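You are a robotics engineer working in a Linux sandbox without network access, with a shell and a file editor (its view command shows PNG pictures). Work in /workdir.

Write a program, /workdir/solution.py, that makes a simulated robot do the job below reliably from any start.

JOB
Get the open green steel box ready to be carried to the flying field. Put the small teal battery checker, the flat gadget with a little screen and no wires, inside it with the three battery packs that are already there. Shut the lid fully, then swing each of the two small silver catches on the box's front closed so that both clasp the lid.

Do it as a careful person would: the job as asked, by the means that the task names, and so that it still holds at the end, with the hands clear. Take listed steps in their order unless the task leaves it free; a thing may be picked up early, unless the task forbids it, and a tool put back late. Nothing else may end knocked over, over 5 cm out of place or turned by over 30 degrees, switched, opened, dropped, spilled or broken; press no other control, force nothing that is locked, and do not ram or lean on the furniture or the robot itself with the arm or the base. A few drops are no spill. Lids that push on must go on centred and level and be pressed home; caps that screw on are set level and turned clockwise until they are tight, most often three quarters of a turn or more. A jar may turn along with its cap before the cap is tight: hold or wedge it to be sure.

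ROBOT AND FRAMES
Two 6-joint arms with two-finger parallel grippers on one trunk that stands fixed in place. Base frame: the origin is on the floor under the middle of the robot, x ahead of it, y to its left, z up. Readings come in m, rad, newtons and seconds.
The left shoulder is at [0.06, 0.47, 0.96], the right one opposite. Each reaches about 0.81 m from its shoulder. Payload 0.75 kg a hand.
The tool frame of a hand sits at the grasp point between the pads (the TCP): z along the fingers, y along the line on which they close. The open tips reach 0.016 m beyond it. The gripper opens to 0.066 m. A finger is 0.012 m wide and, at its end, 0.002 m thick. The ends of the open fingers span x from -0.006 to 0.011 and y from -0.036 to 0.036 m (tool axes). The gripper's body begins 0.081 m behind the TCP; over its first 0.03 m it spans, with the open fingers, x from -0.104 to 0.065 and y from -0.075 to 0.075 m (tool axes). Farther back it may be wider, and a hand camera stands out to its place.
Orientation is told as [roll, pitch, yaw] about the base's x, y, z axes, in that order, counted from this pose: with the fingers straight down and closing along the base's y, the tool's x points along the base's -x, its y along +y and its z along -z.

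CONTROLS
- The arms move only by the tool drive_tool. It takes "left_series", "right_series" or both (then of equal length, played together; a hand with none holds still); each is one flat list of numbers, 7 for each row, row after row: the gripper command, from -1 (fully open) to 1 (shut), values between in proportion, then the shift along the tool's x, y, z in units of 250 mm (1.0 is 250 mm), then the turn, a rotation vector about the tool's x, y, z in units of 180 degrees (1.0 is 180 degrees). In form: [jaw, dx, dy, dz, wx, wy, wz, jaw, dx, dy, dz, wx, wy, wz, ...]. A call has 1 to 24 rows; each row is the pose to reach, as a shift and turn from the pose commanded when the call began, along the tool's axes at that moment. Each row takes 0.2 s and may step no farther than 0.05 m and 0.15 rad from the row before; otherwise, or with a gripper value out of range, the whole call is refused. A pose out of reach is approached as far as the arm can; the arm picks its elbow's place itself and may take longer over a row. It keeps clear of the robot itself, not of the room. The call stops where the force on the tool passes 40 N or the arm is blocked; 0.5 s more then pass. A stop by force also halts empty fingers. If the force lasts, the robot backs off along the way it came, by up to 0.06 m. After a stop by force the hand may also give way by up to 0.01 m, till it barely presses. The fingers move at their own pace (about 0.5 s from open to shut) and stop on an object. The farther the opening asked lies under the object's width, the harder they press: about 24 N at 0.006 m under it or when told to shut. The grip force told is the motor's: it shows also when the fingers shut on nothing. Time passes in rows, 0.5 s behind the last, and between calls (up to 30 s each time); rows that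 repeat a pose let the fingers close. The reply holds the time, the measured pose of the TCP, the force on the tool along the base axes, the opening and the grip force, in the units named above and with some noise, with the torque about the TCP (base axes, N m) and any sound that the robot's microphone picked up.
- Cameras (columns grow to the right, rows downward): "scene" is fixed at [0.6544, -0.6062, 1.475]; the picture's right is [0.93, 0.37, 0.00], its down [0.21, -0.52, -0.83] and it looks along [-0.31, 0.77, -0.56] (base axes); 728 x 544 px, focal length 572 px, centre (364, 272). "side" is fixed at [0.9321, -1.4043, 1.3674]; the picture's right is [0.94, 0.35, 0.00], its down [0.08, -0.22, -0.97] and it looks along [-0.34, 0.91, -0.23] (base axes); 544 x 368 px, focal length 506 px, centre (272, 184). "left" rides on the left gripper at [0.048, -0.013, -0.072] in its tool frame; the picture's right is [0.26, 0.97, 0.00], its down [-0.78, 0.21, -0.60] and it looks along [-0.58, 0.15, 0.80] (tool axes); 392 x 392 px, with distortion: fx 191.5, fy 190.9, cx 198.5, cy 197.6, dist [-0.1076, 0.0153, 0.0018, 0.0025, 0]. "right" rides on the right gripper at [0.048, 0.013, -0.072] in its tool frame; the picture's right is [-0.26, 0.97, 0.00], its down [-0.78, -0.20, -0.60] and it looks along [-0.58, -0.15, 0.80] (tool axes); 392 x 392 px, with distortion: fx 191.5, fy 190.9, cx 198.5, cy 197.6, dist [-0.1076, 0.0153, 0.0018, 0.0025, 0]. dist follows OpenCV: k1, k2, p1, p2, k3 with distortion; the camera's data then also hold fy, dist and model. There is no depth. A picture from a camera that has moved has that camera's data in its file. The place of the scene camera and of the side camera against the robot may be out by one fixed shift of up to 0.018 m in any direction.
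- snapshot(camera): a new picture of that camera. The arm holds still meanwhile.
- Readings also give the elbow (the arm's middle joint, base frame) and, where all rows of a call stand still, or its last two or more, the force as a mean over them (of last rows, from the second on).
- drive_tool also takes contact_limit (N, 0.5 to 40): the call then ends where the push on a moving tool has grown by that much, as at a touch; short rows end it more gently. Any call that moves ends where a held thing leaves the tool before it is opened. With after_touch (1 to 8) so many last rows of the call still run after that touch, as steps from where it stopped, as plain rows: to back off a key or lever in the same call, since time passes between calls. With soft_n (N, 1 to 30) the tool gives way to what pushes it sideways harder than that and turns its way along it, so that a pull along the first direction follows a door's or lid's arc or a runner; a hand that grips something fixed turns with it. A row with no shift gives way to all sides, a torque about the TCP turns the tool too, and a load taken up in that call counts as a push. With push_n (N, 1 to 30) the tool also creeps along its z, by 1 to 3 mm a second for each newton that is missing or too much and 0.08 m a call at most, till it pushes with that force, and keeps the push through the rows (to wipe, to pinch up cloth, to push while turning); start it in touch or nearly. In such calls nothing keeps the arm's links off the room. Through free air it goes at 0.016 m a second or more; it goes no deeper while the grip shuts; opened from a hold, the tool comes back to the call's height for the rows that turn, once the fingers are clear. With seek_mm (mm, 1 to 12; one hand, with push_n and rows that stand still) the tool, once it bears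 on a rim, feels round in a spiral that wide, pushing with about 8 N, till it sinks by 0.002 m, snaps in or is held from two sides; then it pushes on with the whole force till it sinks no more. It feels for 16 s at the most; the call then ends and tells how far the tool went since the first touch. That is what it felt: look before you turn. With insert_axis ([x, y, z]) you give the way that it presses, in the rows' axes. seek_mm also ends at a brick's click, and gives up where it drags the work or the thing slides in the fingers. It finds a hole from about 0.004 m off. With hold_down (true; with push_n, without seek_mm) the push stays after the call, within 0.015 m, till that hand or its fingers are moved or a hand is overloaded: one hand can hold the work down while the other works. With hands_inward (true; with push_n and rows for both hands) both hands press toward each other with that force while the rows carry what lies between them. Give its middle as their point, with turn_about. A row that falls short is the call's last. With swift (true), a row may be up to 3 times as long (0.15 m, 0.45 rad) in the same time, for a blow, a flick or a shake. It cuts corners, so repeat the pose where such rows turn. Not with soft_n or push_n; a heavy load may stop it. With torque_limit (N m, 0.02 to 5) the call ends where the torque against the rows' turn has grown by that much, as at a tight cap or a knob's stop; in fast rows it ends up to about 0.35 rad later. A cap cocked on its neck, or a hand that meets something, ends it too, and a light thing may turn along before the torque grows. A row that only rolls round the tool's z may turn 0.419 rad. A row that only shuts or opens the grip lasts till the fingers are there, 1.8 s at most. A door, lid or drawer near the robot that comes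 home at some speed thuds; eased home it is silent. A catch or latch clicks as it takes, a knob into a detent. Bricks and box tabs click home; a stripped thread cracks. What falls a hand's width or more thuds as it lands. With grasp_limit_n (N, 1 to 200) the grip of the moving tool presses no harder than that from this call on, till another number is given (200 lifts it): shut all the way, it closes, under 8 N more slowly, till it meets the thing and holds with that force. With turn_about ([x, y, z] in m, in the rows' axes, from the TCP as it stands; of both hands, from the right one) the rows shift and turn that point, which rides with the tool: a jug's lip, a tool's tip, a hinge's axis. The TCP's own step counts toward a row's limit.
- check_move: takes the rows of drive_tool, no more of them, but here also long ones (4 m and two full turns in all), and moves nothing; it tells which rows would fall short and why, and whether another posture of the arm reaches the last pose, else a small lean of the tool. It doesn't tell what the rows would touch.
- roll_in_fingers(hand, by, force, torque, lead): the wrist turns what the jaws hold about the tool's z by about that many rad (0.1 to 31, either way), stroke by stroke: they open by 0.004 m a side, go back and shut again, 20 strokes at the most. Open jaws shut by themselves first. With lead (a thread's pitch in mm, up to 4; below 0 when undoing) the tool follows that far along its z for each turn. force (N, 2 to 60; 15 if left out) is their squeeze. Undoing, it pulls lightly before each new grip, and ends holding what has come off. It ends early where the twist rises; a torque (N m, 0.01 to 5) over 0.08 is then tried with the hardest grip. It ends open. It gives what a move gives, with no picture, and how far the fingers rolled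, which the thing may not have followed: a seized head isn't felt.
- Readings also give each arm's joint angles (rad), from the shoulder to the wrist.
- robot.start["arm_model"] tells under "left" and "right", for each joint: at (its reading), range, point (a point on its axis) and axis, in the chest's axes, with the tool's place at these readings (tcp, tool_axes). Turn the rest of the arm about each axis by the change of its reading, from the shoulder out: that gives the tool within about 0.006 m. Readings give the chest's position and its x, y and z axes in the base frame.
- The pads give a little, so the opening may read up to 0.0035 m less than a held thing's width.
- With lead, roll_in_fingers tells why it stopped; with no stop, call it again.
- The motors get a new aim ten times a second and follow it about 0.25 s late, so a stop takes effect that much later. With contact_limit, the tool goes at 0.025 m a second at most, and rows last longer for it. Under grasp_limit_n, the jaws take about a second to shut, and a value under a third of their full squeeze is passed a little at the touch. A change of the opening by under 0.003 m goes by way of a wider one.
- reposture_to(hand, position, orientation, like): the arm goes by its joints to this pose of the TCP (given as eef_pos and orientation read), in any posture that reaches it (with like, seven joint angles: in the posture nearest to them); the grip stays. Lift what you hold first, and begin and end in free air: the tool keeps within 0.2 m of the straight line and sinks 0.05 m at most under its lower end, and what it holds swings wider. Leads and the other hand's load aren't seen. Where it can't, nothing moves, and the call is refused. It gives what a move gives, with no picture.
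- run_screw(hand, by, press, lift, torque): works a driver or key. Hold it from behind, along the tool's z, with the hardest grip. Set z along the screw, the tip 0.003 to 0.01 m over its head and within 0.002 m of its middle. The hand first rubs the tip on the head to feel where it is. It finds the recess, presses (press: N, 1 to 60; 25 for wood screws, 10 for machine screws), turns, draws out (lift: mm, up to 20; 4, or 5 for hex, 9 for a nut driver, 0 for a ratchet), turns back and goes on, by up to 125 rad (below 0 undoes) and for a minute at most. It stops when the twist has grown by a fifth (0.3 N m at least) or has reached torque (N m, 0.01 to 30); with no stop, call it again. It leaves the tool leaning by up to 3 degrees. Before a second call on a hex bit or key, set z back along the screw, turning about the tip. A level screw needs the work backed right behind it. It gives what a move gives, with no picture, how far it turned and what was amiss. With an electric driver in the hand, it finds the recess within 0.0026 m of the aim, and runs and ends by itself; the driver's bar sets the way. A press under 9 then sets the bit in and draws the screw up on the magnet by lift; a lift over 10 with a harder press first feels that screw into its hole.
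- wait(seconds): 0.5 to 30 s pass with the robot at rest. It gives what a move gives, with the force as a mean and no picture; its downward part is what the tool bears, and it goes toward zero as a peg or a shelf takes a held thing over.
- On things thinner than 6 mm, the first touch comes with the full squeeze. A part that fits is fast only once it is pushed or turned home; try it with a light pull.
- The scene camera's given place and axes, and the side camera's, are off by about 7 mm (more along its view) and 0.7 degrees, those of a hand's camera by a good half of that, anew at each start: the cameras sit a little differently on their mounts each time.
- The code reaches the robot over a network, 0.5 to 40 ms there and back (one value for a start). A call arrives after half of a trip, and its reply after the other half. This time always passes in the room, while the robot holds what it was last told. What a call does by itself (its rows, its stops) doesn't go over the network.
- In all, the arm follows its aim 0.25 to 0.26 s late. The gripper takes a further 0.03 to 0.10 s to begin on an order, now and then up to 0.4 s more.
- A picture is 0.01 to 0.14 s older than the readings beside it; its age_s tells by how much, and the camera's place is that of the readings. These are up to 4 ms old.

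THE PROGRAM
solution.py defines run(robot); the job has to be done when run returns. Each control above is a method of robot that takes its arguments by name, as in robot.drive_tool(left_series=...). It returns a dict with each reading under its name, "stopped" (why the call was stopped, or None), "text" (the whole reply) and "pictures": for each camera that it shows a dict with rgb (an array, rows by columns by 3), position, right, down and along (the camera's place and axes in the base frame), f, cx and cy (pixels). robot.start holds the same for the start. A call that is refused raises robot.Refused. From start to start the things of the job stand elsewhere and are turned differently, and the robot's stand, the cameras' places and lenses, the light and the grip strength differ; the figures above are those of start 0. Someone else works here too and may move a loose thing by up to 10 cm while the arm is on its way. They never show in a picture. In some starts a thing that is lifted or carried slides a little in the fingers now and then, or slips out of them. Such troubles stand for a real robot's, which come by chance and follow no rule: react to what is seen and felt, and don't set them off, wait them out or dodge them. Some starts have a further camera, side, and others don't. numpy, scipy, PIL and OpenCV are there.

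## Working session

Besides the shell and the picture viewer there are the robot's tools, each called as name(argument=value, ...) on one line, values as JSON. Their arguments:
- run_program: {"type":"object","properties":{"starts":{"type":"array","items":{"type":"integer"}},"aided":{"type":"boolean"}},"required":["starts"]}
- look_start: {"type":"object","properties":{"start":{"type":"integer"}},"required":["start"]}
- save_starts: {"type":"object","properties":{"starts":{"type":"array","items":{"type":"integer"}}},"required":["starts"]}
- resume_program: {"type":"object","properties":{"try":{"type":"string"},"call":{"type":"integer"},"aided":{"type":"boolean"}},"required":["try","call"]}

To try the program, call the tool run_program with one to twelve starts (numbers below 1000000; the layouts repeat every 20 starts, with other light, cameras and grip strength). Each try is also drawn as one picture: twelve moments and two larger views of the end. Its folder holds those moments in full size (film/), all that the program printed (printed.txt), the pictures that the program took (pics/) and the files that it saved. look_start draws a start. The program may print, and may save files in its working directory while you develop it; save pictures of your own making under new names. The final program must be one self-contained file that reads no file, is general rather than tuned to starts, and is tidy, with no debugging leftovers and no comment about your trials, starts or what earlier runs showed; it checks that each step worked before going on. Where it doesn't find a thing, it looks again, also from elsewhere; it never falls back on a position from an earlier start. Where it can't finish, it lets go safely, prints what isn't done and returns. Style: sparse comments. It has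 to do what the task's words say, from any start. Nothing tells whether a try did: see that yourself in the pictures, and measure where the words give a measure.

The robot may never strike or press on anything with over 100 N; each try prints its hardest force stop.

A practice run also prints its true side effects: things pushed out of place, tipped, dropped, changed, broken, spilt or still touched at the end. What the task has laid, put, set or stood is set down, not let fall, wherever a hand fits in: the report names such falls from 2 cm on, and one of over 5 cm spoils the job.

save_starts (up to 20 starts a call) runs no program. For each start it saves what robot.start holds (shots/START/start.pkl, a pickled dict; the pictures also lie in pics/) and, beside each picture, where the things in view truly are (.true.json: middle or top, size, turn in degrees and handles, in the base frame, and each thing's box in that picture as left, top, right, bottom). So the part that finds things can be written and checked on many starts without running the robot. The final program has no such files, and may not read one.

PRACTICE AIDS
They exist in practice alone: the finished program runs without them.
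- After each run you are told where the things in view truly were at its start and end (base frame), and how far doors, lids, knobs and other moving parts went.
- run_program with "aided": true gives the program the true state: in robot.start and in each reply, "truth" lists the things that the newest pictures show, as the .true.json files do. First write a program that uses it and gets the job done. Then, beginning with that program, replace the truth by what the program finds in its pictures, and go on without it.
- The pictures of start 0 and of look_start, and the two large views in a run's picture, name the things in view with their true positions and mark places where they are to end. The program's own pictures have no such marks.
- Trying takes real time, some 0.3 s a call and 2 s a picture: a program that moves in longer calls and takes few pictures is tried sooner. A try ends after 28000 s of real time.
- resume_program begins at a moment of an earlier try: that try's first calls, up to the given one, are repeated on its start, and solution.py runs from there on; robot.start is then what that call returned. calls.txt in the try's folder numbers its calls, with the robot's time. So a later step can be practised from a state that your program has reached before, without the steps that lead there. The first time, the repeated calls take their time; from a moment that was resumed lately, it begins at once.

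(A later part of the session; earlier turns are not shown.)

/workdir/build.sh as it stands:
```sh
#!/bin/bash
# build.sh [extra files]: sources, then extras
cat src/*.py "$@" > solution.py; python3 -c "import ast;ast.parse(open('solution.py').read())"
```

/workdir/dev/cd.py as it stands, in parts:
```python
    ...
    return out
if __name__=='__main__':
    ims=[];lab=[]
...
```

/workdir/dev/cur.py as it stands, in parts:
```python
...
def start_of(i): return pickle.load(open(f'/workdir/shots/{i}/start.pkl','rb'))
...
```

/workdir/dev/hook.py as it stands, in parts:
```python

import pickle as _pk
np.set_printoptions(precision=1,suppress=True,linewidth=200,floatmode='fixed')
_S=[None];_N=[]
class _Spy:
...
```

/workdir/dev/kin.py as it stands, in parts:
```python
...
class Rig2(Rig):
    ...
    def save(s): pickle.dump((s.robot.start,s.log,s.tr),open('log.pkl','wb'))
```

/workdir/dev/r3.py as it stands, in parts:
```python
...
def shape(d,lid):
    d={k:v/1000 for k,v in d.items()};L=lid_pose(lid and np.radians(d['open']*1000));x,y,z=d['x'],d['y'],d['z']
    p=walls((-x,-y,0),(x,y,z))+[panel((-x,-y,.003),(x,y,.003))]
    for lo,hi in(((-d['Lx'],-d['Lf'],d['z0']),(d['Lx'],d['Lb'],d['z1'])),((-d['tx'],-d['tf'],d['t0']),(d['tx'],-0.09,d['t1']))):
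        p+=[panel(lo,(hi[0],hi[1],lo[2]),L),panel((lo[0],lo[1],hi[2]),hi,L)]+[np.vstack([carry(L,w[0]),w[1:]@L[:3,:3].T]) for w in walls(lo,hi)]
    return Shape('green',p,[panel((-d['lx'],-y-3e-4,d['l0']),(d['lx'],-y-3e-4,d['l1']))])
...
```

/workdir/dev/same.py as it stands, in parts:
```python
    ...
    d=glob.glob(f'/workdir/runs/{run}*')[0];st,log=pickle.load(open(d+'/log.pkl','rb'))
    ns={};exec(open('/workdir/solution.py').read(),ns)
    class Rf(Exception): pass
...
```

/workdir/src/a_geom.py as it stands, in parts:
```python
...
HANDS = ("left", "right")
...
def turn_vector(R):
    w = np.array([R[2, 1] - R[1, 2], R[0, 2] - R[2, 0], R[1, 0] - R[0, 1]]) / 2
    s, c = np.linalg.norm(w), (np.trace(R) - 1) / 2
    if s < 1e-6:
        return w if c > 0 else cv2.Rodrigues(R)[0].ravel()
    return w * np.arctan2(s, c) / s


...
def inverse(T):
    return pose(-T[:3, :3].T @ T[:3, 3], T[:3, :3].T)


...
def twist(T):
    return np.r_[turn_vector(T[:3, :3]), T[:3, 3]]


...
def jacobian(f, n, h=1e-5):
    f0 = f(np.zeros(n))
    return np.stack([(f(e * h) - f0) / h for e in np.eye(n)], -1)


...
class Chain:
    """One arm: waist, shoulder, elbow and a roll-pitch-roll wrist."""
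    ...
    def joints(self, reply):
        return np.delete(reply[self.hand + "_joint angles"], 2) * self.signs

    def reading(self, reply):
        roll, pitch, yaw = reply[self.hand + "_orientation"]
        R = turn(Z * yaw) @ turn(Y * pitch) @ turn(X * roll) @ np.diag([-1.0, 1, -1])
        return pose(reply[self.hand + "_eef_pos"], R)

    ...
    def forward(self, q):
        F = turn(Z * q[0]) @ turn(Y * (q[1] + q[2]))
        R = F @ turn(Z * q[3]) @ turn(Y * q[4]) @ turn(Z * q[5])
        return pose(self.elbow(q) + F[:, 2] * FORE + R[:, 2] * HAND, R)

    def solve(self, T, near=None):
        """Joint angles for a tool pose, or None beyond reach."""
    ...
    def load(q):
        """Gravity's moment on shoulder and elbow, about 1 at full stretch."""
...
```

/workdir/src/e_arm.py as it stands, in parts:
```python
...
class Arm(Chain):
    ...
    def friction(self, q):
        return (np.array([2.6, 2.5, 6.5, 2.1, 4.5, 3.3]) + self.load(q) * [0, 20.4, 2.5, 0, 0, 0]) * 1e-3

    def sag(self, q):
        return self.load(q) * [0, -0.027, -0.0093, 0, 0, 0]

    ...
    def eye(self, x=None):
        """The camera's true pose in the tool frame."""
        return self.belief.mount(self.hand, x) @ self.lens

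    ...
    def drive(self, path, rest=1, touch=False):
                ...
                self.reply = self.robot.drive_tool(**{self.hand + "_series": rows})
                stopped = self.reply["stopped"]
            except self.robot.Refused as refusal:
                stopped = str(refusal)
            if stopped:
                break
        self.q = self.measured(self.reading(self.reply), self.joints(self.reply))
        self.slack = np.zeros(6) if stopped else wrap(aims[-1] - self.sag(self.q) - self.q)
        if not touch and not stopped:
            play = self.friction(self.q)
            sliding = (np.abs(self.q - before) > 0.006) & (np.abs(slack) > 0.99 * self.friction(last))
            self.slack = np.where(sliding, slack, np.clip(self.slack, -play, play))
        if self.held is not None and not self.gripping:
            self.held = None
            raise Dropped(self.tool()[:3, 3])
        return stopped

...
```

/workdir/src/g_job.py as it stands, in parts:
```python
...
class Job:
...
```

View /workdir/v/s.png

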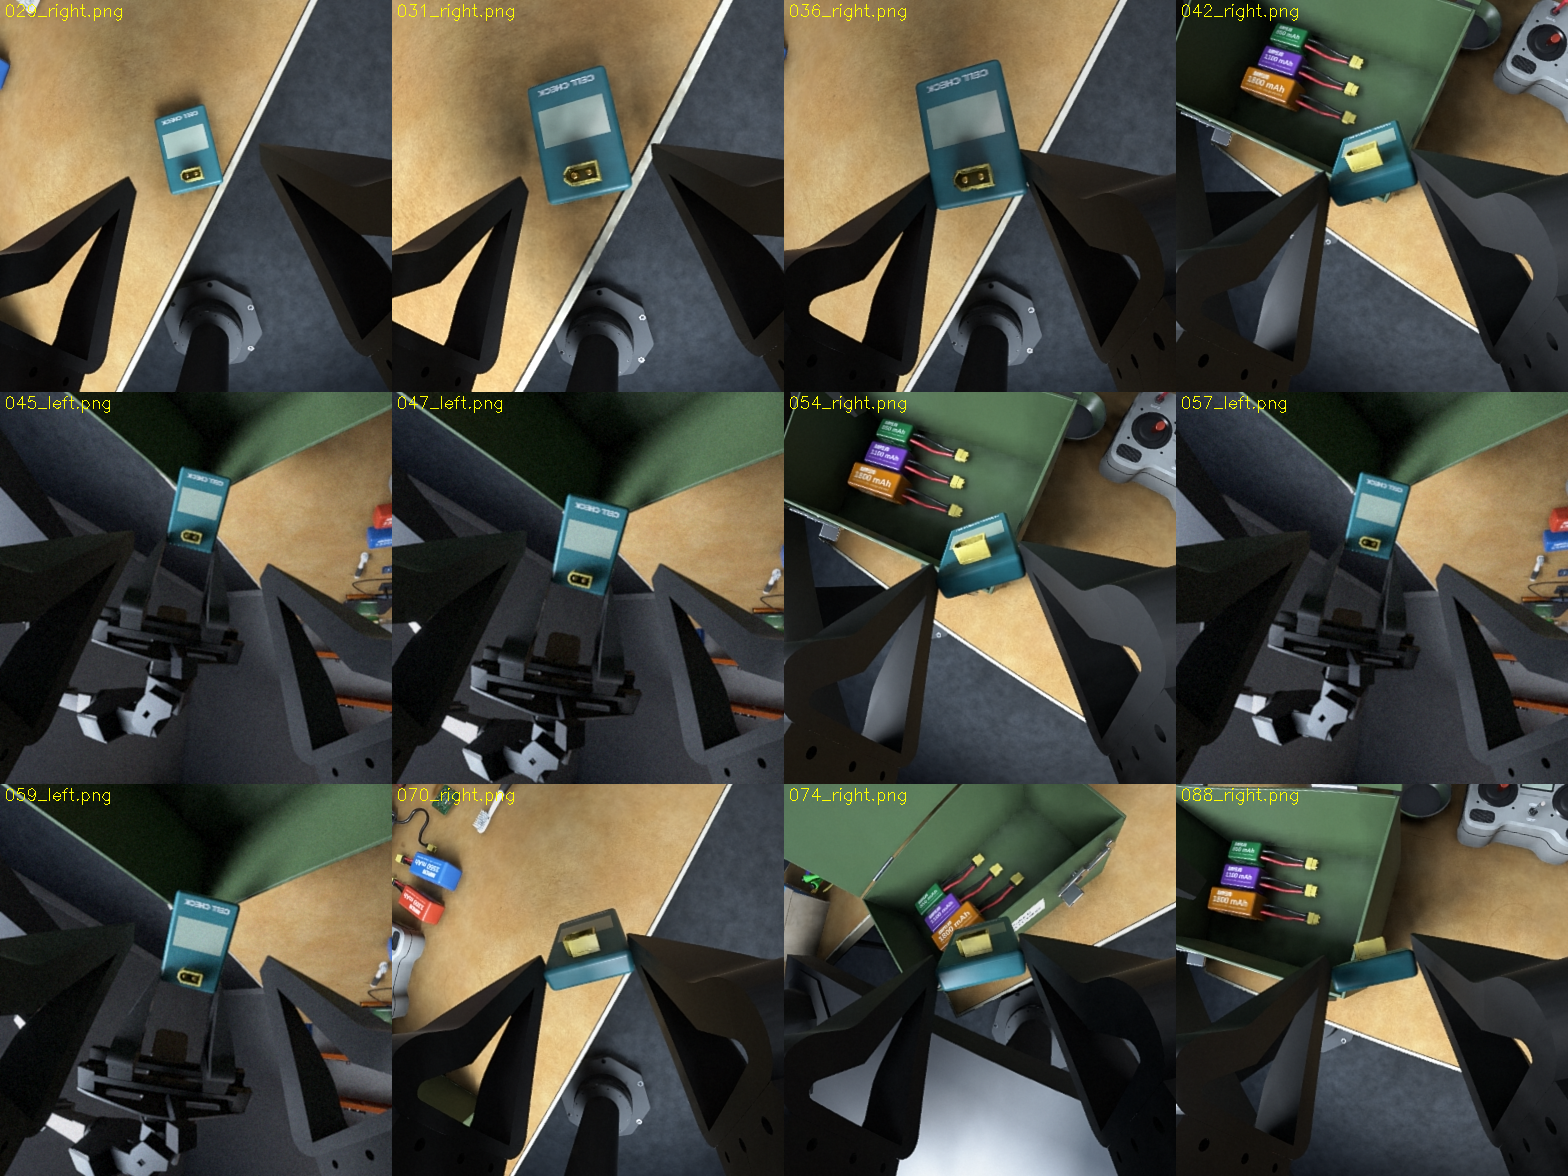

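```bash
cd /workdir; ls runs/019_start104/pics | grep png | tr '\n' ' '; echo; awk '{printf "%s:%s%s ", $1,$2,substr($4,1,1)} NF>4 {printf "[%s] ", $0}' runs/019_start104/calls.txt
```

```text
000_left.png 000_right.png 000_scene.png 000_side.png 004_right.png 006_right.png 009_right.png 011_right.png 016_left.png 020_left.png 024_left.png 030_right.png 032_right.png 037_right.png 043_right.png 052_right.png 055_right.png 057_right.png 062_right.png 067_right.png 069_right.png 079_right.png 084_right.png 087_right.png 091_right.png 096_right.png 105_right.png 107_right.png 109_right.png 114_right.png 119_right.png 122_left.png 124_left.png 131_left.png 134_left.png 142_left.png 149_left.png 160_left.png 166_left.png 177_left.png 181_right.png 189_right.png 
1:5.0d 2:10.4d 3:10.4s 4:13.5d 5:13.5s 6:16.9d 7:16.9s 8:20.5d 9:20.5s 10:25.2d 11:30.3d 12:30.3s 13:36.6d 14:41.2d 15:41.2s 16:47.5d 17:48.8d 18:48.8s 19:53.5d 20:59.1d 21:60.8d 22:60.8s 23:62.5d 24:62.6s 25:63.7d 26:65.2d 27:67.0d 28:67.0s 29:70.9d 30:74.5d 31:77.4d 32:77.4s 33:78.7d 34:81.2d 35:83.3d 36:84.8d 37:87.7d 38:92.1d 39:92.1s 40:97.7d 41:97.7s 42:99.5d 43:99.5s 44:100.7d 45:102.2d 46:103.9d 47:103.9s 48:108.9d 49:110.6d 50:112.0d 51:112.0s 52:115.6d 53:115.6s 54:117.3d 55:119.1d 56:122.8d 57:124.5d 58:126.2d 59:131.5d 60:131.5s 61:138.6d 62:143.9d 63:145.3d 64:145.4s 65:147.0d 66:147.0s 67:148.2d 68:149.7d 69:151.4d 70:151.4s 71:155.5d 72:158.5d 73:161.0d 74:161.0s 75:162.3d 76:164.8d 77:166.9d 78:168.4d 79:171.4d 80:174.0d 81:174.0s 82:178.5d 83:178.5s 84:180.3d 85:180.3s 86:181.5d 87:183.0d 88:184.7d 89:184.7s 90:191.2d 91:196.6d 92:197.9d 93:197.9s 94:203.3d 95:204.1d 96:204.1s 97:205.4d 98:205.4s 99:206.8d 100:208.3d 101:209.8d 102:211.7d 103:216.3d 104:216.3s 105:219.3d 106:219.3s 107:220.9d 108:223.4d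 109:225.6d 110:227.9d 111:230.8d 112:234.6d 113:234.6s 114:240.1d 115:241.4d 116:247.5d 117:252.8d 118:254.7d 119:254.7s 120:261.1d 121:265.7d 122:267.4d 123:272.7d 124:278.0d 125:278.9d 126:280.6d 127:285.6d 128:285.6s 129:291.6d 130:293.1d 131:298.7d 132:299.8d 133:299.8s 134:305.7d 135:308.8d 136:310.7d 137:314.0d 138:315.5d 139:317.4d 140:322.9d 141:325.8d 142:325.8s 143:331.5d 144:332.6d 145:337.9d 146:337.9s 147:341.8d 148:343.8d 149:347.1d 150:348.6d 151:350.5d 152:353.9d 153:353.9s 154:359.2d 
```

View /workdir/runs/019_start104/film.png

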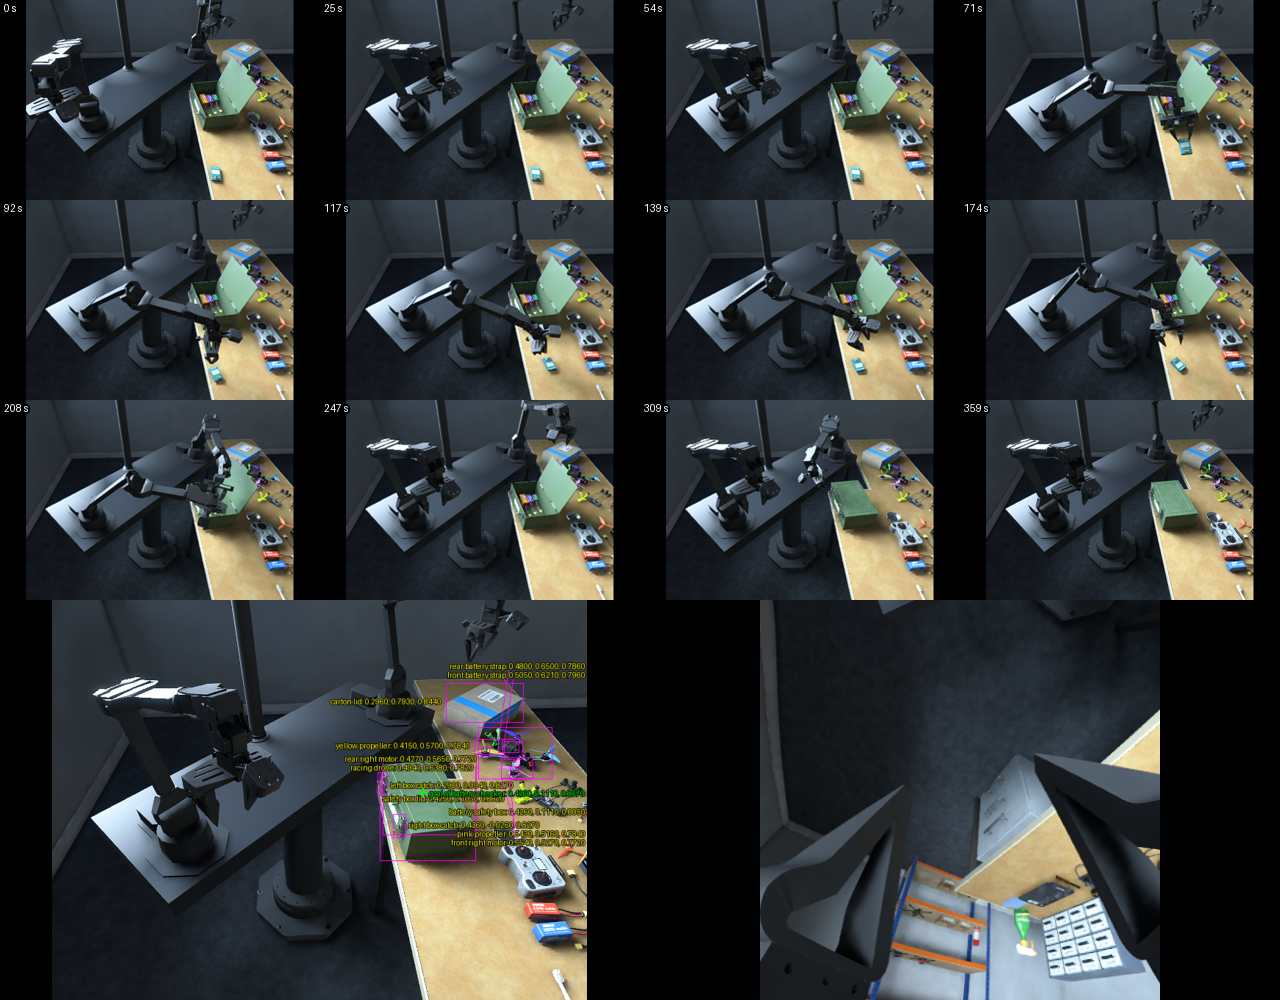

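```bash
cd /workdir; cat > solution.py <<'E'
def run(robot):
    print(robot.start['text'][:900]); print([k for k in robot.start])
E
python3 -m dev.sheet 019_start104 30 32 37 43 52 55 57 62 67 69 79 84
```

```text
(no output)
```

resume_program(try="019_start104", call=29)

```text
start 104: the program ran to its end; ended at 71 s after 0 calls; force stops 1, the hardest at 40 N; side effects: checker is still touched; picture: runs/021_start104/film.png
truly, at the start (base frame, m): battery checker middle [0.677, -0.236, 0.761], turned -144.0 degrees; battery safety box middle [0.427, 0.11, 0.805], turned -39.0 degrees; safety box lid middle [0.502, 0.202, 0.952], turned to 105.0 degrees (shut 0.0, open 105.0); left box catch middle [0.292, 0.092, 0.823], turned to 60.0 degrees (shut 0.0, open 60.0); right box catch middle [0.437, -0.026, 0.823], turned to 60.0 degrees (shut 0.0, open 60.0); battery pack middle [0.36, 0.143, 0.77], turned -38.0 degrees; battery pack middle [0.381, 0.179, 0.765], turned -39.0 degrees; battery pack middle [0.402, 0.214, 0.765], turned -40.0 degrees; red battery wire middle [0.43, 0.132, 0.761]; black battery wire middle [0.437, 0.14, 0.761]; red battery wire middle [0.447, 0.17, 0.761]; red battery wire middle [0.417, 0.092, 0.761]; black battery wire middle [0.423, 0.1, 0.761]; black battery wire middle [0.453, 0.178, 0.761]; purple pack's plug middle [0.468, 0.108, 0.757], turned -129.0 degrees; green pack's plug middle [0.484, 0.145, 0.757], turned -130.0 degrees
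truly, at the end (base frame, m): battery checker middle [0.667, -0.221, 0.958], turned -138.0 degrees; battery safety box middle [0.427, 0.11, 0.805], turned -39.0 degrees; safety box lid middle [0.502, 0.202, 0.952], turned to 105.0 degrees (shut 0.0, open 105.0); left box catch middle [0.292, 0.092, 0.823], turned to 60.0 degrees (shut 0.0, open 60.0); right box catch middle [0.437, -0.026, 0.823], turned to 60.0 degrees (shut 0.0, open 60.0); battery pack middle [0.87, -0.01, 0.766], turned 48.0 degrees; battery pack middle [0.831, 0.032, 0.764], turned 41.0 degrees; pitch stick middle [0.794, 0.109, 0.804], turned to 0.0 degrees (shut -25.0, open 25.0); yellow propeller middle [0.415, 0.57, 0.784], turned -45.0 degrees; orange pack's plug middle [0.455, 0.069, 0.757], turned -128.0 degrees; pitch stick gimbal middle [0.794, 0.109, 0.786], turned to -0.0 degrees (shut -22.0, open 22.0); flux brush middle [0.955, -0.142, 0.758], turned 133.0 degrees; rear right motor middle [0.427, 0.565, 0.772], turned to -0.0 degrees (shut 0.0, open 360.0); throttle stick middle [0.72, 0.158, 0.802], turned to -25.0 degrees (shut -25.0, open 25.0); drone's battery socket middle [0.389, 0.655, 0.791], turned 106.0 degrees; radio controller middle [0.767, 0.146, 0.769], turned -39.0 degrees
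truly, parts that move: safety box lid turns from 0 (shut) to 105 (open) degrees: 105 at the start, 105 to 105 on the way, 105 at the end; left box catch turns from 0 (shut) to 60 (open) degrees: 60 at the start, 60 to 60 on the way, 60 at the end; right box catch turns from 0 (shut) to 60 (open) degrees: 60 at the start, 60 to 60 on the way, 60 at the end; rear right motor turns from 0 (shut) to 360 (open) degrees: -0 at the start, -0 to -0 on the way, -0 at the end; front battery strap turns from -20 (shut) to 20 (open) degrees: 0 at the start, 0 to 0 on the way, 0 at the end; rear battery strap turns from -20 (shut) to 20 (open) degrees: 0 at the start, 0 to 0 on the way, 0 at the end; front right motor turns from 0 (shut) to 360 (open) degrees: -0 at the start, -0 to -0 on the way, -0 at the end; carton lid turns from 0 (shut) to 150 (open) degrees: -0 at the start, -0 to -0 on the way, -0 at the end
clock: 70.9
left_eef_pos: [0.3307, 0.4704, 1.1462]
left_orientation: [-0.004, -0.007, 0.005]
left_ft_force: [-2.1, 1.3, -1.8]
left_torque: [0.01, -0.17, -0.01]
left_gripper_width: 0.0661
left_gripper_force: 0.1
left_joint angles: [-0.005, -0.26, 0.0, 1.559, 0.005, 1.838, 0.0]
left_elbow: [0.04, 0.47, 1.2648]
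right_eef_pos: [0.6417, -0.2071, 0.9585]
right_orientation: [-0.326, 0.43, 2.14]
right_ft_force: [-20.8, -12.5, -5.2]
right_torque: [0.14, 0.06, -0.01]
right_gripper_width: 0.0432
right_gripper_force: 32.8
right_joint angles: [0.546, 0.878, 0.0, 0.611, -0.414, 1.311, -1.628]
right_elbow: [0.2902, -0.3303, 1.106]
right joints allow a turn about the tool's z of: [4.712, -1.396]
chest position: [-0.0001, 0.0001, 0.96]
chest axes: [[1.0, 0.0, 0.0], [0.0, 1.0, 0.0], [0.0, 0.0, 1.0]]
stops so far: 1, the hardest at 40 N
stopped in row 11 (right hand): the force on the tool passed its limit
['stopped', 'text', 'clock', 'left_eef_pos', 'left_orientation', 'left_ft_force', 'left_torque', 'left_gripper_width', 'left_gripper_force', 'left_joint angles', 'left_elbow', 'right_eef_pos', 'right_orientation', 'right_ft_force', 'right_torque', 'right_gripper_width', 'right_gripper_force', 'right_joint angles', 'right_elbow', "right joints allow a turn about the tool's z of", 'chest position', 'chest axes', 'stops so far', 'stopped in row 11 (right hand)', 'pictures', 'arm_model']
```

View /workdir/v/s.png

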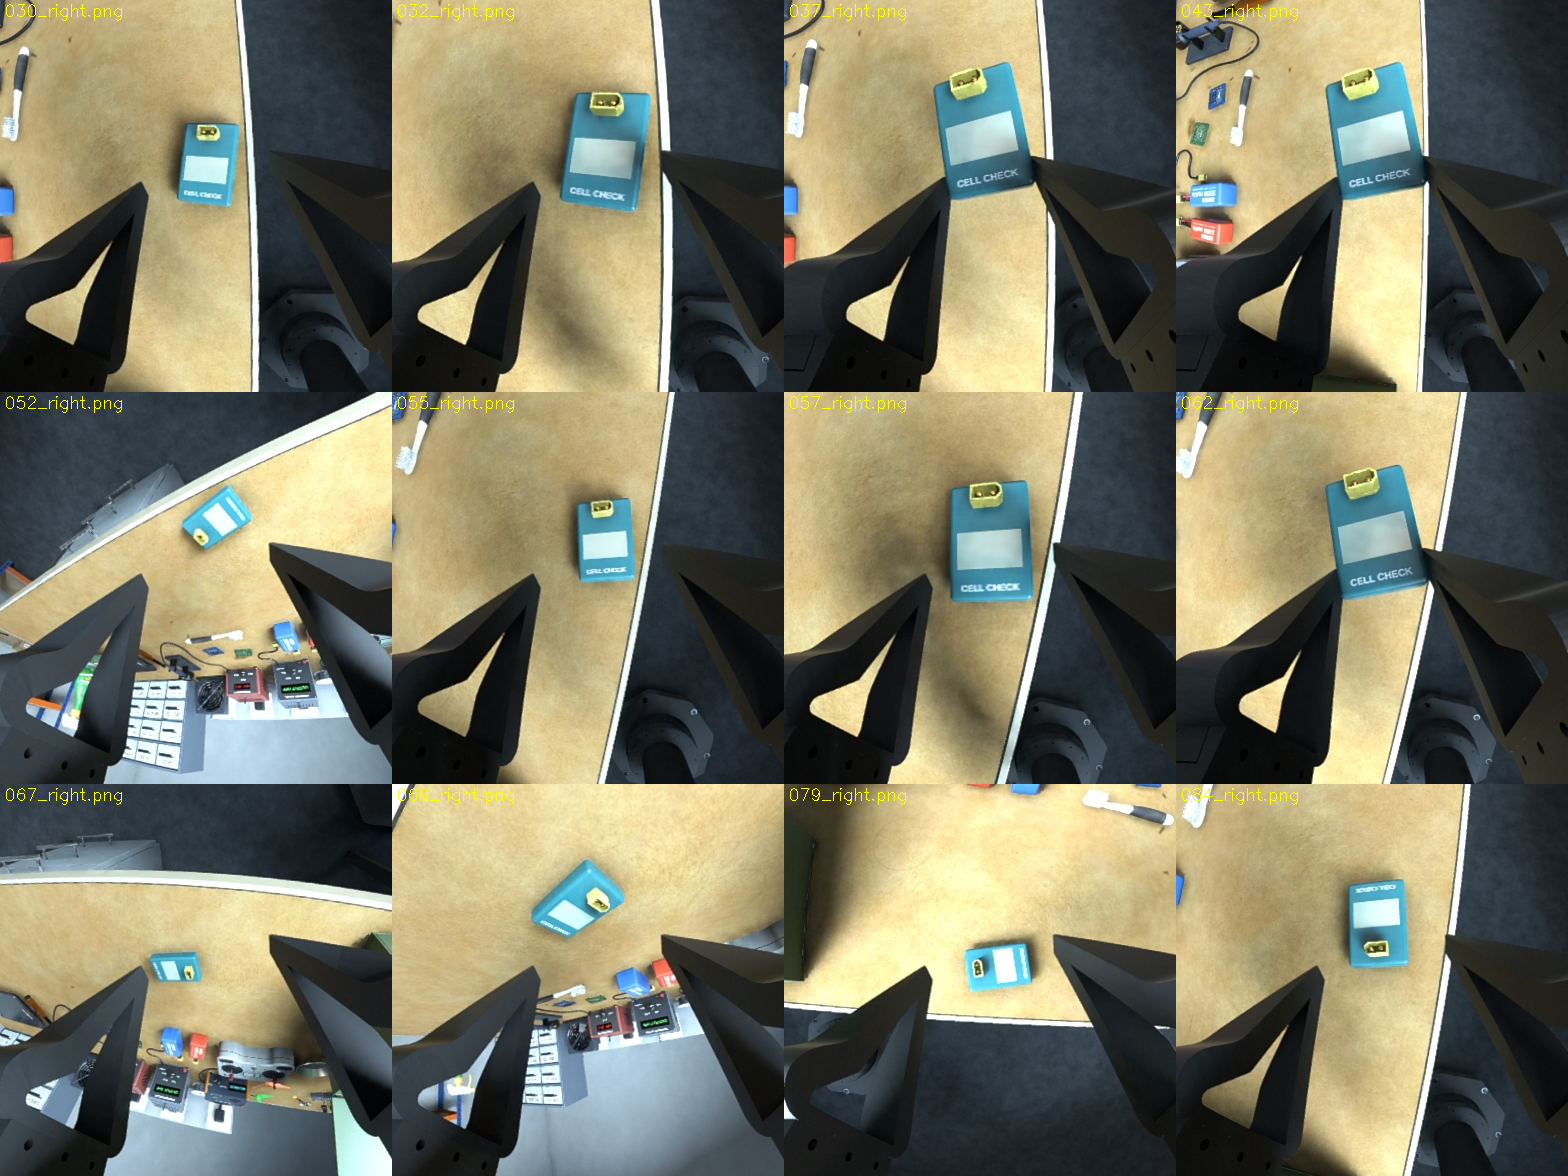

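```bash
cd /workdir; cat > dev/fr.py <<'E'
from dev.cur import *
np.set_printoptions(precision=2)
rows=[]
for d in sorted(glob.glob('/workdir/runs/01[3-8]*')+glob.glob('/workdir/runs/020*')):
    try: st,log=pickle.load(open(d+'/log.pkl','rb'))
    except: continue
    ch={h:Chain(st,h) for h in HANDS};R=[]
    for n,k,r in log:
        if n!='drive_tool': continue
        h='left' if 'left_series' in k else 'right';c=ch[h];q=c.joints(r);T=c.forward(q)
        J=jacobian(lambda e:np.r_[c.forward(q+e)[:3,3]-T[:3,3],turn_vector(c.forward(q+e)[:3,:3]@T[:3,:3].T)],6)
        W=np.r_[r[h+'_ft_force'],r[h+'_torque']];tau=J.T@W
        R.append([*q,*tau,np.linalg.norm(W[:3]),np.linalg.svd(J)[1][-1],c.load(q)[1],c.load(q)[2]])
    R=np.array(R);rows.append(R)
    print(d.split('/')[-1],np.percentile(np.abs(R[:,6:12]),85,axis=0),'F %.0f'%R[:,12].max(),'min elbow %.2f'%R[:,2].min())
R=np.vstack(rows)
for a,b in ((0.3,.55),(.55,.7),(.7,.85),(.85,1),(1,1.3),(1.3,1.7),(1.7,2.2),(2.2,2.6),(2.6,3)):
    m=(R[:,2]>a)&(R[:,2]<=b)
    if m.any(): print(a,b,m.sum(),np.percentile(np.abs(R[m,6:12]),90,axis=0),np.percentile(R[m,12],[50,90,100]))
np.save('/workdir/dev/fr.npy',R)
E
python3 -m dev.fr
```

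```text
013_start11 [1.51 2.51 4.67 0.81 2.90 0.10] F 25 min elbow 0.90
013_start12 [2.46 3.29 6.30 0.80 4.51 0.08] F 36 min elbow 0.66
013_start2 [2.17 3.50 5.51 0.65 4.60 0.07] F 33 min elbow 0.59
013_start3 [2.32 3.14 4.90 0.61 3.79 0.08] F 33 min elbow 0.49
013_start4 [3.62 2.55 6.19 0.77 5.41 0.07] F 35 min elbow 0.58
014_start13 [2.22 2.68 5.36 0.48 3.82 0.09] F 34 min elbow 0.74
014_start15 [2.49 3.38 6.38 0.87 4.38 0.07] F 34 min elbow 0.62
014_start5 [2.95 2.69 5.52 0.67 4.44 0.08] F 34 min elbow 0.59
014_start8 [2.55 2.74 4.83 0.56 4.17 0.07] F 33 min elbow 0.58
014_start9 [2.06 2.80 5.11 0.56 3.72 0.08] F 29 min elbow 0.69
015_start20 [2.36 2.91 4.87 0.70 4.02 0.06] F 32 min elbow 0.63
015_start21 [1.17 2.25 4.54 0.70 2.59 0.07] F 27 min elbow 0.89
015_start27 [2.57 3.16 5.62 0.55 4.47 0.07] F 32 min elbow 0.74
015_start34 [3.03 3.02 6.43 0.70 5.36 0.07] F 37 min elbow 0.65
015_start36 [3.07 2.93 5.53 0.54 4.94 0.08] F 31 min elbow 0.66
015_start37 [2.05 2.49 5.41 0.56 4.26 0.09] F 33 min elbow 0.54
015_start38 [2.49 2.86 5.08 0.79 3.55 0.08] F 35 min elbow 0.64
015_start39 [2.22 2.75 5.15 0.61 3.90 0.07] F 35 min elbow 0.72
016_start30 [2.60 2.82 4.87 0.61 3.79 0.08] F 32 min elbow 0.45
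016_start41 [1.17 2.25 4.34 0.82 2.51 0.08] F 22 min elbow 1.24
016_start46 [2.56 3.19 6.35 0.70 5.07 0.07] F 36 min elbow 0.56
018_start22 [2.69 3.15 5.76 0.72 4.60 0.06] F 36 min elbow 0.63
018_start25 [2.18 2.69 5.73 0.46 3.84 0.08] F 27 min elbow 0.64
018_start28 [2.23 2.56 5.48 0.45 4.09 0.09] F 33 min elbow 0.58
018_start29 [2.06 2.56 4.80 0.62 3.57 0.07] F 26 min elbow 0.86
018_start30 [2.72 3.01 4.79 0.54 4.00 0.08] F 36 min elbow 0.42
018_start41 [1.00 1.95 4.57 0.74 2.47 0.09] F 22 min elbow 1.23
020_start104 [3.22 2.56 6.20 0.81 5.31 0.08] F 35 min elbow 0.65
020_start105 [2.49 2.66 5.66 0.58 4.39 0.08] F 33 min elbow 0.55
0.3 0.55 6 [2.56 3.51 5.52 0.25 5.56 0.09] [30.10 32.20 33.05]
0.55 0.7 32 [4.18 4.61 6.88 0.58 6.26 0.06] [22.70 35.19 36.03]
0.7 0.85 139 [3.63 4.28 6.95 0.61 5.99 0.08] [25.06 33.34 36.89]
0.85 1 180 [3.47 3.23 6.59 0.80 5.53 0.08] [23.55 29.82 35.57]
1 1.3 392 [3.34 3.45 5.97 0.85 4.71 0.08] [19.94 25.96 32.26]
1.3 1.7 693 [2.22 2.82 5.15 0.69 3.47 0.08] [15.66 20.36 29.35]
1.7 2.2 252 [1.98 3.05 4.99 0.72 3.04 0.10] [13.52 18.20 26.20]
2.2 2.6 89 [1.51 2.45 4.56 0.82 2.59 0.11] [11.00 16.45 21.91]
2.6 3 28 [1.89 1.71 4.70 0.92 2.80 0.15] [11.71 15.02 17.34]
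```

```bash
cd /workdir; cat > dev/fr2.py <<'E'
import glob,pickle,numpy as np,sys
from multiprocessing import Pool
class Done(BaseException): pass
def one(d):
    st,log=pickle.load(open(d+'/log.pkl','rb'));src=open(d+'/solution.py').read();src=src[:src.index('import pickle as _pk')]
    src=src.replace("        if not touch and not stopped:\n","        _rec(self,touch,stopped,len(poses))\n        if not touch and not stopped:\n")
    out=[]
    ns={'note':lambda *a:None,'print':lambda *a:None,'_rec':lambda a,t,s,n:out.append([*a.q,*a.slack,*a.reply[a.hand+'_ft_force'],*a.reply[a.hand+'_torque'],t,*a.friction(a.q)])};exec(src,ns)
    class Rf(Exception): pass
    class Rb:
        start=st;Refused=Rf;k=0
        def __getattr__(s,n):
            def g(**kw):
                if s.k>=len(log) or log[s.k][0]!=n: raise Done
                s.k+=1;return log[s.k-1][2]
            return g
    try: ns['run'](Rb())
    except Done: pass
    return d.split('/')[-1],np.array(out)
if __name__=='__main__':
    ds=sorted(glob.glob('/workdir/runs/01[456]*')+glob.glob('/workdir/runs/020*'))
    pickle.dump(dict(Pool(4).map(one,ds)),open('/workdir/dev/fr2.pkl','wb'))
E
nproc; OMP_NUM_THREADS=1 timeout 550 python3 -m dev.fr2; cat > dev/fr3.py <<'E'
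from dev.cur import *
from scipy.optimize import least_squares
np.set_printoptions(precision=2)
D=pickle.load(open('/workdir/dev/fr2.pkl','rb'));c=Chain(start_of(0),'left')
R=np.vstack(list(D.values()));R=R[R[:,18]==0];print(R.shape)
def JJ(q):
    T=c.forward(q);return jacobian(lambda e:np.r_[c.forward(q+e)[:3,3]-T[:3,3],turn_vector(c.forward(q+e)[:3,:3]@T[:3,:3].T)],6)
J=np.array([JJ(q) for q in R[:,:6]]);S=R[:,6:12];F=R[:,12:15]
def pred(x,kind):
    tau=S*x[:6]
    if kind=='p3': A=J[:,:3,:3];tau=tau[:,:3]
    elif kind=='p6': A=J[:,:3]
    else: A=J*np.array([1,1,1,x[7],x[7],x[7]])[:,None]
    return np.linalg.solve(A@A.transpose(0,2,1)+x[6]**2*np.eye(A.shape[1]),(A@tau[...,None]))[:,:3,0]
for kind in ('p3','p6','full'):
    r=least_squares(lambda x:(pred(x,kind)-F).ravel(),[-300,-200,-200,-50,-50,-50,.05,1],loss='soft_l1',f_scale=2)
    print(kind,r.x,np.sqrt(np.mean(r.fun**2)),np.median(np.abs(r.fun)))
E
python3 -m dev.fr3
```

```text
2
(786, 25)
p3 [ -22.88 -137.08 -177.84  -99.80  -50.00  -50.00    0.10    1.00] 8.044327978690323 4.451265995168124
p6 [ -31.40 -124.72 -428.06  -87.78 -320.26  -50.00    0.08    1.00] 7.688437239281857 3.6403870463623087
full [ -43.91 -166.37 -115.62  -26.94   42.46   37.81    0.06 1261.90] 7.053669355305734 3.3294790888071653
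```

```bash
cd /workdir; sed -i 's/_rec(self,touch,stopped,len(poses))/_rec(self,touch,stopped,[before]+list(path))/; s/t,\*a.friction(a.q)\])/t,*a.friction(a.q),a.hand=="left"]) or paths.append(np.array(n+[a.q]))/; s/    out=\[\]/    out=[];paths=[]/; s/np.array(out)$/(np.array(out),paths)/' dev/fr2.py; OMP_NUM_THREADS=1 timeout 570 python3 -m dev.fr2; cat > dev/fr3.py <<'E'
from dev.cur import *
from scipy.optimize import least_squares
np.set_printoptions(precision=2)
D=pickle.load(open('/workdir/dev/fr2.pkl','rb'));c=Chain(start_of(0),'left')
def JJ(q):
    T=c.forward(q);return jacobian(lambda e:np.r_[c.forward(q+e)[:3,3]-T[:3,3],turn_vector(c.forward(q+e)[:3,:3]@T[:3,:3].T)],6)
def states(w):
    S=[]
    for R,P in D.values():
        s={0:np.zeros(6),1:np.zeros(6)}
        for r,p in zip(R,P):
            for d in np.diff(p[:-1],axis=0): s[r[25]]=np.clip(s[r[25]]+d/w,-1,1)
            S.append(s[r[25]])
    return np.array(S)
R=np.vstack([v[0] for v in D.values()]);m=R[:,18]==0;run=np.concatenate([[i]*len(v[0]) for i,v in enumerate(D.values())])[m];R=R[m]
J=np.array([JJ(q) for q in R[:,:6]]);F=R[:,12:15];L=np.array([c.load(q) for q in R[:,:6]])
def pred(x,kind,S):
    tau=S*(x[:6]+np.abs(L)*[0,x[8],x[9],0,0,0])
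    if kind=='p3': A=J[:,:3,:3];tau=tau[:,:3]
    elif kind=='p6': A=J[:,:3]
    else: A=J*np.array([1,1,1,x[7],x[7],x[7]])[:,None]
    return np.linalg.solve(A@A.transpose(0,2,1)+x[6]**2*np.eye(A.shape[1]),(A@tau[...,None]))[:,:3,0]
if __name__=='__main__':
  for w in (.003,.01,.03):
    S=states(w)[m]
    for kind in ('p3','p6','full'):
        r=least_squares(lambda x:(pred(x,kind,S)-F).ravel(),[-1,-1,-1,-.2,-.2,-.2,.05,.3,0,0],loss='soft_l1',f_scale=2)
        print(w,kind,r.x,'%.1f %.1f'%(np.sqrt(np.mean(r.fun**2)),np.median(np.abs(r.fun))))
E
python3 -m dev.fr3
```

```text
0.003 p3 [    -0.49     -0.43      1.82  11801.06 253059.74   -345.01     -0.12      0.30     -2.94    -13.03] 4.7 2.8
0.003 p6 [  -0.59   -1.61    3.73   -0.40   -0.49 -476.26   -0.12  -17.39   -1.52  -23.01] 5.0 2.5
0.003 full [-0.31 -1.57 -1.43 -0.01 -0.37 -0.05 -0.05 50.28 -1.56 -1.44] 3.3 1.2
0.01 p3 [     -0.48      -0.38       2.18 -242325.33   32759.38      17.26      -0.12       0.30      -3.00     -13.99] 4.8 2.8
0.01 p6 [  -0.57   -1.61    4.21   -0.41   -0.45 -555.31   -0.12    2.11   -1.51  -24.09] 5.1 2.4
0.01 full [-0.29 -1.55 -1.37  0.01 -0.36 -0.04  0.05 63.75 -1.56 -1.61] 3.4 1.3
0.03 p3 [     -0.50      -0.25       3.86  447561.78 2038761.89   -2856.95      -0.15       0.30      -3.19     -19.96] 5.4 3.0
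0.03 p6 [  -0.60   -1.56    4.89   -0.48   -0.48 -309.07   -0.13    1.67   -1.58  -26.08] 5.6 2.7
0.03 full [-0.31 -1.54 -1.37  0.11 -0.38 -0.02  0.05  0.53 -1.55 -1.59] 4.3 1.4
```

```bash
cd /workdir; cat src/a_geom.py > solution.py; cat >> solution.py <<'E'
def run(robot):
    np.set_printoptions(precision=2,suppress=True)
    c=Chain(robot.start,'right');S={'r':robot.start}
    def go(goal,step):
        q=c.solve(c.reading(S['r']),c.joints(S['r']));sag=lambda q:c.load(q)*[0,-.027,-.0093,0,0,0]
        path=np.linspace(q,goal,int(np.abs(goal-q).max()/step)+2);P=[c.forward(x+sag(x)) for x in path]
        for k in range(0,len(P)-1,24):
            rows=[]
            for T in P[k+1:k+25]:
                d=twist(inverse(P[k])@T);rows+=[1,*(d[3:]/.25).tolist(),*(d[:3]/np.pi).tolist()]
            S['r']=r=robot.drive_tool(right_series=rows)
            if r['stopped']: break
        return '%.0fN q%s%s'%(np.linalg.norm(r['right_ft_force']),c.joints(r)[1:3],' STOP '+r['text'].split('stopped in')[-1][:8] if r['stopped'] else '')
    S['r']=robot.drive_tool(right_series=[1,0,0,0,0,0,0])
    q=c.joints(S['r']);print(q)
    A=np.r_[q[0],.86,.55,q[3:]];M=np.r_[q[0],.75,.72,q[3:]];B=np.r_[q[0],.52,1.15,q[3:]]
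    print(go(B,.03))
    for step in (.01,.02,.035,.06,.1):
        print(step,'out',go(M,step),'|',go(A,step),'| in',go(M,step),'|',go(B,step))
E
```

```text
(no output)
```

resume_program(try="019_start104", call=29)

```text
start 104: the program ran to its end; ended at 129 s after 25 calls; force stops 6, the hardest at 40 N; side effects: checker is still touched; picture: runs/022_start104/film.png
truly, at the start (base frame, m): battery checker middle [0.677, -0.236, 0.761], turned -144.0 degrees; battery safety box middle [0.427, 0.11, 0.805], turned -39.0 degrees; safety box lid middle [0.502, 0.202, 0.952], turned to 105.0 degrees (shut 0.0, open 105.0); left box catch middle [0.292, 0.092, 0.823], turned to 60.0 degrees (shut 0.0, open 60.0); right box catch middle [0.437, -0.026, 0.823], turned to 60.0 degrees (shut 0.0, open 60.0); battery pack middle [0.36, 0.143, 0.77], turned -38.0 degrees; battery pack middle [0.381, 0.179, 0.765], turned -39.0 degrees; battery pack middle [0.402, 0.214, 0.765], turned -40.0 degrees; red battery wire middle [0.43, 0.132, 0.761]; black battery wire middle [0.437, 0.14, 0.761]; red battery wire middle [0.447, 0.17, 0.761]; red battery wire middle [0.417, 0.092, 0.761]; black battery wire middle [0.423, 0.1, 0.761]; black battery wire middle [0.453, 0.178, 0.761]; purple pack's plug middle [0.468, 0.108, 0.757], turned -129.0 degrees; green pack's plug middle [0.484, 0.145, 0.757], turned -130.0 degrees
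truly, at the end (base frame, m): battery checker middle [0.585, -0.275, 0.973], turned -136.0 degrees; battery safety box middle [0.427, 0.11, 0.805], turned -39.0 degrees; safety box lid middle [0.502, 0.202, 0.952], turned to 105.0 degrees (shut 0.0, open 105.0); left box catch middle [0.292, 0.092, 0.823], turned to 60.0 degrees (shut 0.0, open 60.0); right box catch middle [0.437, -0.026, 0.823], turned to 60.0 degrees (shut 0.0, open 60.0); yellow propeller middle [0.415, 0.57, 0.784], turned -45.0 degrees; rear right motor middle [0.427, 0.565, 0.772], turned to -0.0 degrees (shut 0.0, open 360.0); drone's battery socket middle [0.389, 0.655, 0.791], turned 106.0 degrees; orange pack's plug middle [0.455, 0.069, 0.757], turned -128.0 degrees; front battery strap middle [0.505, 0.621, 0.796], turned to 0.0 degrees (shut -20.0, open 20.0); pink propeller middle [0.543, 0.516, 0.784], turned -45.0 degrees; rear battery strap middle [0.48, 0.65, 0.786], turned to 0.0 degrees (shut -20.0, open 20.0); red battery wire middle [0.417, 0.092, 0.761]; purple pack's plug middle [0.468, 0.108, 0.757], turned -129.0 degrees; black battery wire middle [0.423, 0.1, 0.761]; front right motor middle [0.554, 0.527, 0.772], turned to -0.0 degrees (shut 0.0, open 360.0)
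truly, parts that move: safety box lid turns from 0 (shut) to 105 (open) degrees: 105 at the start, 105 to 105 on the way, 105 at the end; left box catch turns from 0 (shut) to 60 (open) degrees: 60 at the start, 60 to 60 on the way, 60 at the end; right box catch turns from 0 (shut) to 60 (open) degrees: 60 at the start, 60 to 60 on the way, 60 at the end; pitch stick turns from -25 (shut) to 25 (open) degrees: 0 at the start, 0 to 0 on the way, 0 at the end; pitch stick gimbal turns from -22 (shut) to 22 (open) degrees: -0 at the start, -0 to -0 on the way, -0 at the end; rear right motor turns from 0 (shut) to 360 (open) degrees: -0 at the start, -0 to -0 on the way, -0 at the end; throttle stick turns from -25 (shut) to 25 (open) degrees: -25 at the start, -25 to -25 on the way, -25 at the end; front battery strap turns from -20 (shut) to 20 (open) degrees: 0 at the start, 0 to 0 on the way, 0 at the end
[ 0.55  0.88  0.61 -0.42  1.31 -1.63]
35N q[0.86 0.68] STOP  row 5 (
0.01 out 5N q[0.85 0.69] STOP  row 7 ( | 13N q[0.85 0.56] | in 18N q[0.85 0.62] STOP  row 7 ( | 27N q[0.55 1.14]
0.02 out 33N q[0.7  0.76] | 10N q[0.87 0.52] | in 32N q[0.87 0.6 ] STOP  row 5 ( | 27N q[0.55 1.15]
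0.035 out 35N q[0.71 0.74] | 33N q[0.86 0.54] | in 38N q[0.79 0.72] | 26N q[0.52 1.14]
0.06 out 32N q[0.69 0.76] | 34N q[0.87 0.54] | in 37N q[0.84 0.62] STOP  row 4 ( | 28N q[0.56 1.14]
0.1 out 34N q[0.7  0.75] | 36N q[0.87 0.53] | in 36N q[0.79 0.7 ] | 26N q[0.52 1.14]
```

```bash
cd /workdir; ./build.sh dev/hook.py; cat >> solution.py <<'E'
_stow=Job.stow_checker
class _End(Exception): pass
def _once(self):
    if len(_S[0].log)>60: raise _End
    return _stow(self)
Job.stow_checker=_once
_run2=run
def run(robot):
    try: _run2(robot)
    except _End: pass
E
```

```text
(no output)
```

resume_program(try="019_start105", call=0, aided=true)

```text
refused: call: 1 to 149 in that try
```

resume_program(try="019_start105", call=1, aided=true)

```text
start 105: the program crashed; ended at 5 s after 0 calls; force stops 0; side effects: none; picture: runs/023_start105/film.png
truly, at the start (base frame, m): battery checker middle [0.632, -0.257, 0.761], turned 85.0 degrees; battery safety box middle [0.402, 0.144, 0.805], turned -37.0 degrees; safety box lid middle [0.473, 0.238, 0.952], turned to 105.0 degrees (shut 0.0, open 105.0); left box catch middle [0.268, 0.119, 0.823], turned to 60.0 degrees (shut 0.0, open 60.0); right box catch middle [0.418, 0.008, 0.823], turned to 60.0 degrees (shut 0.0, open 60.0); battery pack middle [0.334, 0.173, 0.77], turned -36.0 degrees; battery pack middle [0.353, 0.21, 0.765], turned -37.0 degrees; battery pack middle [0.373, 0.246, 0.765], turned -38.0 degrees; red battery wire middle [0.405, 0.165, 0.761]; red battery wire middle [0.393, 0.125, 0.761]; black battery wire middle [0.411, 0.174, 0.761]; black battery wire middle [0.399, 0.133, 0.761]; red battery wire middle [0.419, 0.204, 0.761]; black battery wire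 middle [0.426, 0.212, 0.761]; purple pack's plug middle [0.443, 0.143, 0.757], turned -127.0 degrees; orange pack's plug middle [0.432, 0.103, 0.757], turned -126.0 degrees
truly, at the end (base frame, m): battery checker middle [0.632, -0.257, 0.761], turned 85.0 degrees; battery safety box middle [0.402, 0.144, 0.805], turned -37.0 degrees; safety box lid middle [0.473, 0.238, 0.952], turned to 105.0 degrees (shut 0.0, open 105.0); left box catch middle [0.268, 0.119, 0.823], turned to 60.0 degrees (shut 0.0, open 60.0); right box catch middle [0.418, 0.008, 0.823], turned to 60.0 degrees (shut 0.0, open 60.0); yellow propeller middle [0.38, 0.535, 0.784], turned -45.0 degrees; rear right motor middle [0.391, 0.53, 0.772], turned to -0.0 degrees (shut 0.0, open 360.0); drone's battery socket middle [0.353, 0.62, 0.791], turned 106.0 degrees; front battery strap middle [0.47, 0.585, 0.796], turned to 0.0 degrees (shut -20.0, open 20.0); rear battery strap middle [0.444, 0.615, 0.786], turned to 0.0 degrees (shut -20.0, open 20.0); racing drone middle [0.459, 0.602, 0.782], turned 73.0 degrees; carton lid middle [0.261, 0.758, 0.844], turned to -0.0 degrees (shut 0.0, open 150.0); battery pack middle [0.373, 0.246, 0.765], turned -38.0 degrees; purple propeller middle [0.453, 0.694, 0.784], turned -45.0 degrees
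truly, parts that move: safety box lid turns from 0 (shut) to 105 (open) degrees: 105 at the start, 105 to 105 on the way, 105 at the end; left box catch turns from 0 (shut) to 60 (open) degrees: 60 at the start, 60 to 60 on the way, 60 at the end; right box catch turns from 0 (shut) to 60 (open) degrees: 60 at the start, 60 to 60 on the way, 60 at the end; rear right motor turns from 0 (shut) to 360 (open) degrees: -0 at the start, -0 to -0 on the way, -0 at the end; front battery strap turns from -20 (shut) to 20 (open) degrees: 0 at the start, 0 to 0 on the way, 0 at the end; rear battery strap turns from -20 (shut) to 20 (open) degrees: 0 at the start, 0 to 0 on the way, 0 at the end; carton lid turns from 0 (shut) to 150 (open) degrees: -0 at the start, -0 to -0 on the way, -0 at the end
Traceback (most recent call last):
  File "solution.py", line 1531, in run
    try: _run2(robot)
         ~~~~~^^^^^^^
  File "solution.py", line 1521, in run
    try: _run(spy)
         ~~~~^^^^^
  File "solution.py", line 1474, in run
    job = Job(robot)
  File "solution.py", line 1082, in __init__
    self.arms = [Arm(robot, hand, self.room) for hand in HANDS]
                 ~~~^^^^^^^^^^^^^^^^^^^^^^^^
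  File "solution.py", line 652, in __init__
    self.lens = inverse(self.reading(robot.start)) @ View(robot.start["pictures"][hand]).pose
                                                          ~~~~~~~~~~~~~~~~~~~~~~~^^^^^^
KeyError: 'left'
```

```bash
cd /workdir; python3 - <<'E'
s=open('dev/hook.py').read()
s=s.replace("""def run(robot):
    spy=_S[0]=_Spy(robot);""","""def run(robot):
    if len(robot.start['pictures'])<3:
        robot.start['pictures']={c:robot.snapshot(camera=c)['pictures'][c] for c in ('scene','left','right')}
    spy=_S[0]=_Spy(robot);""")
open('dev/hook.py','w').write(s)
E
./build.sh dev/hook.py; cat > dev/short.py <<'E'
_stow=Job.stow_checker
class _End(Exception): pass
def _once(self):
    if len(_S[0].log)>55: raise _End
    return _stow(self)
Job.stow_checker=_once
_run2=run
def run(robot):
    try: _run2(robot)
    except _End: pass
E
cat dev/short.py >> solution.py
```

```text
(no output)
```

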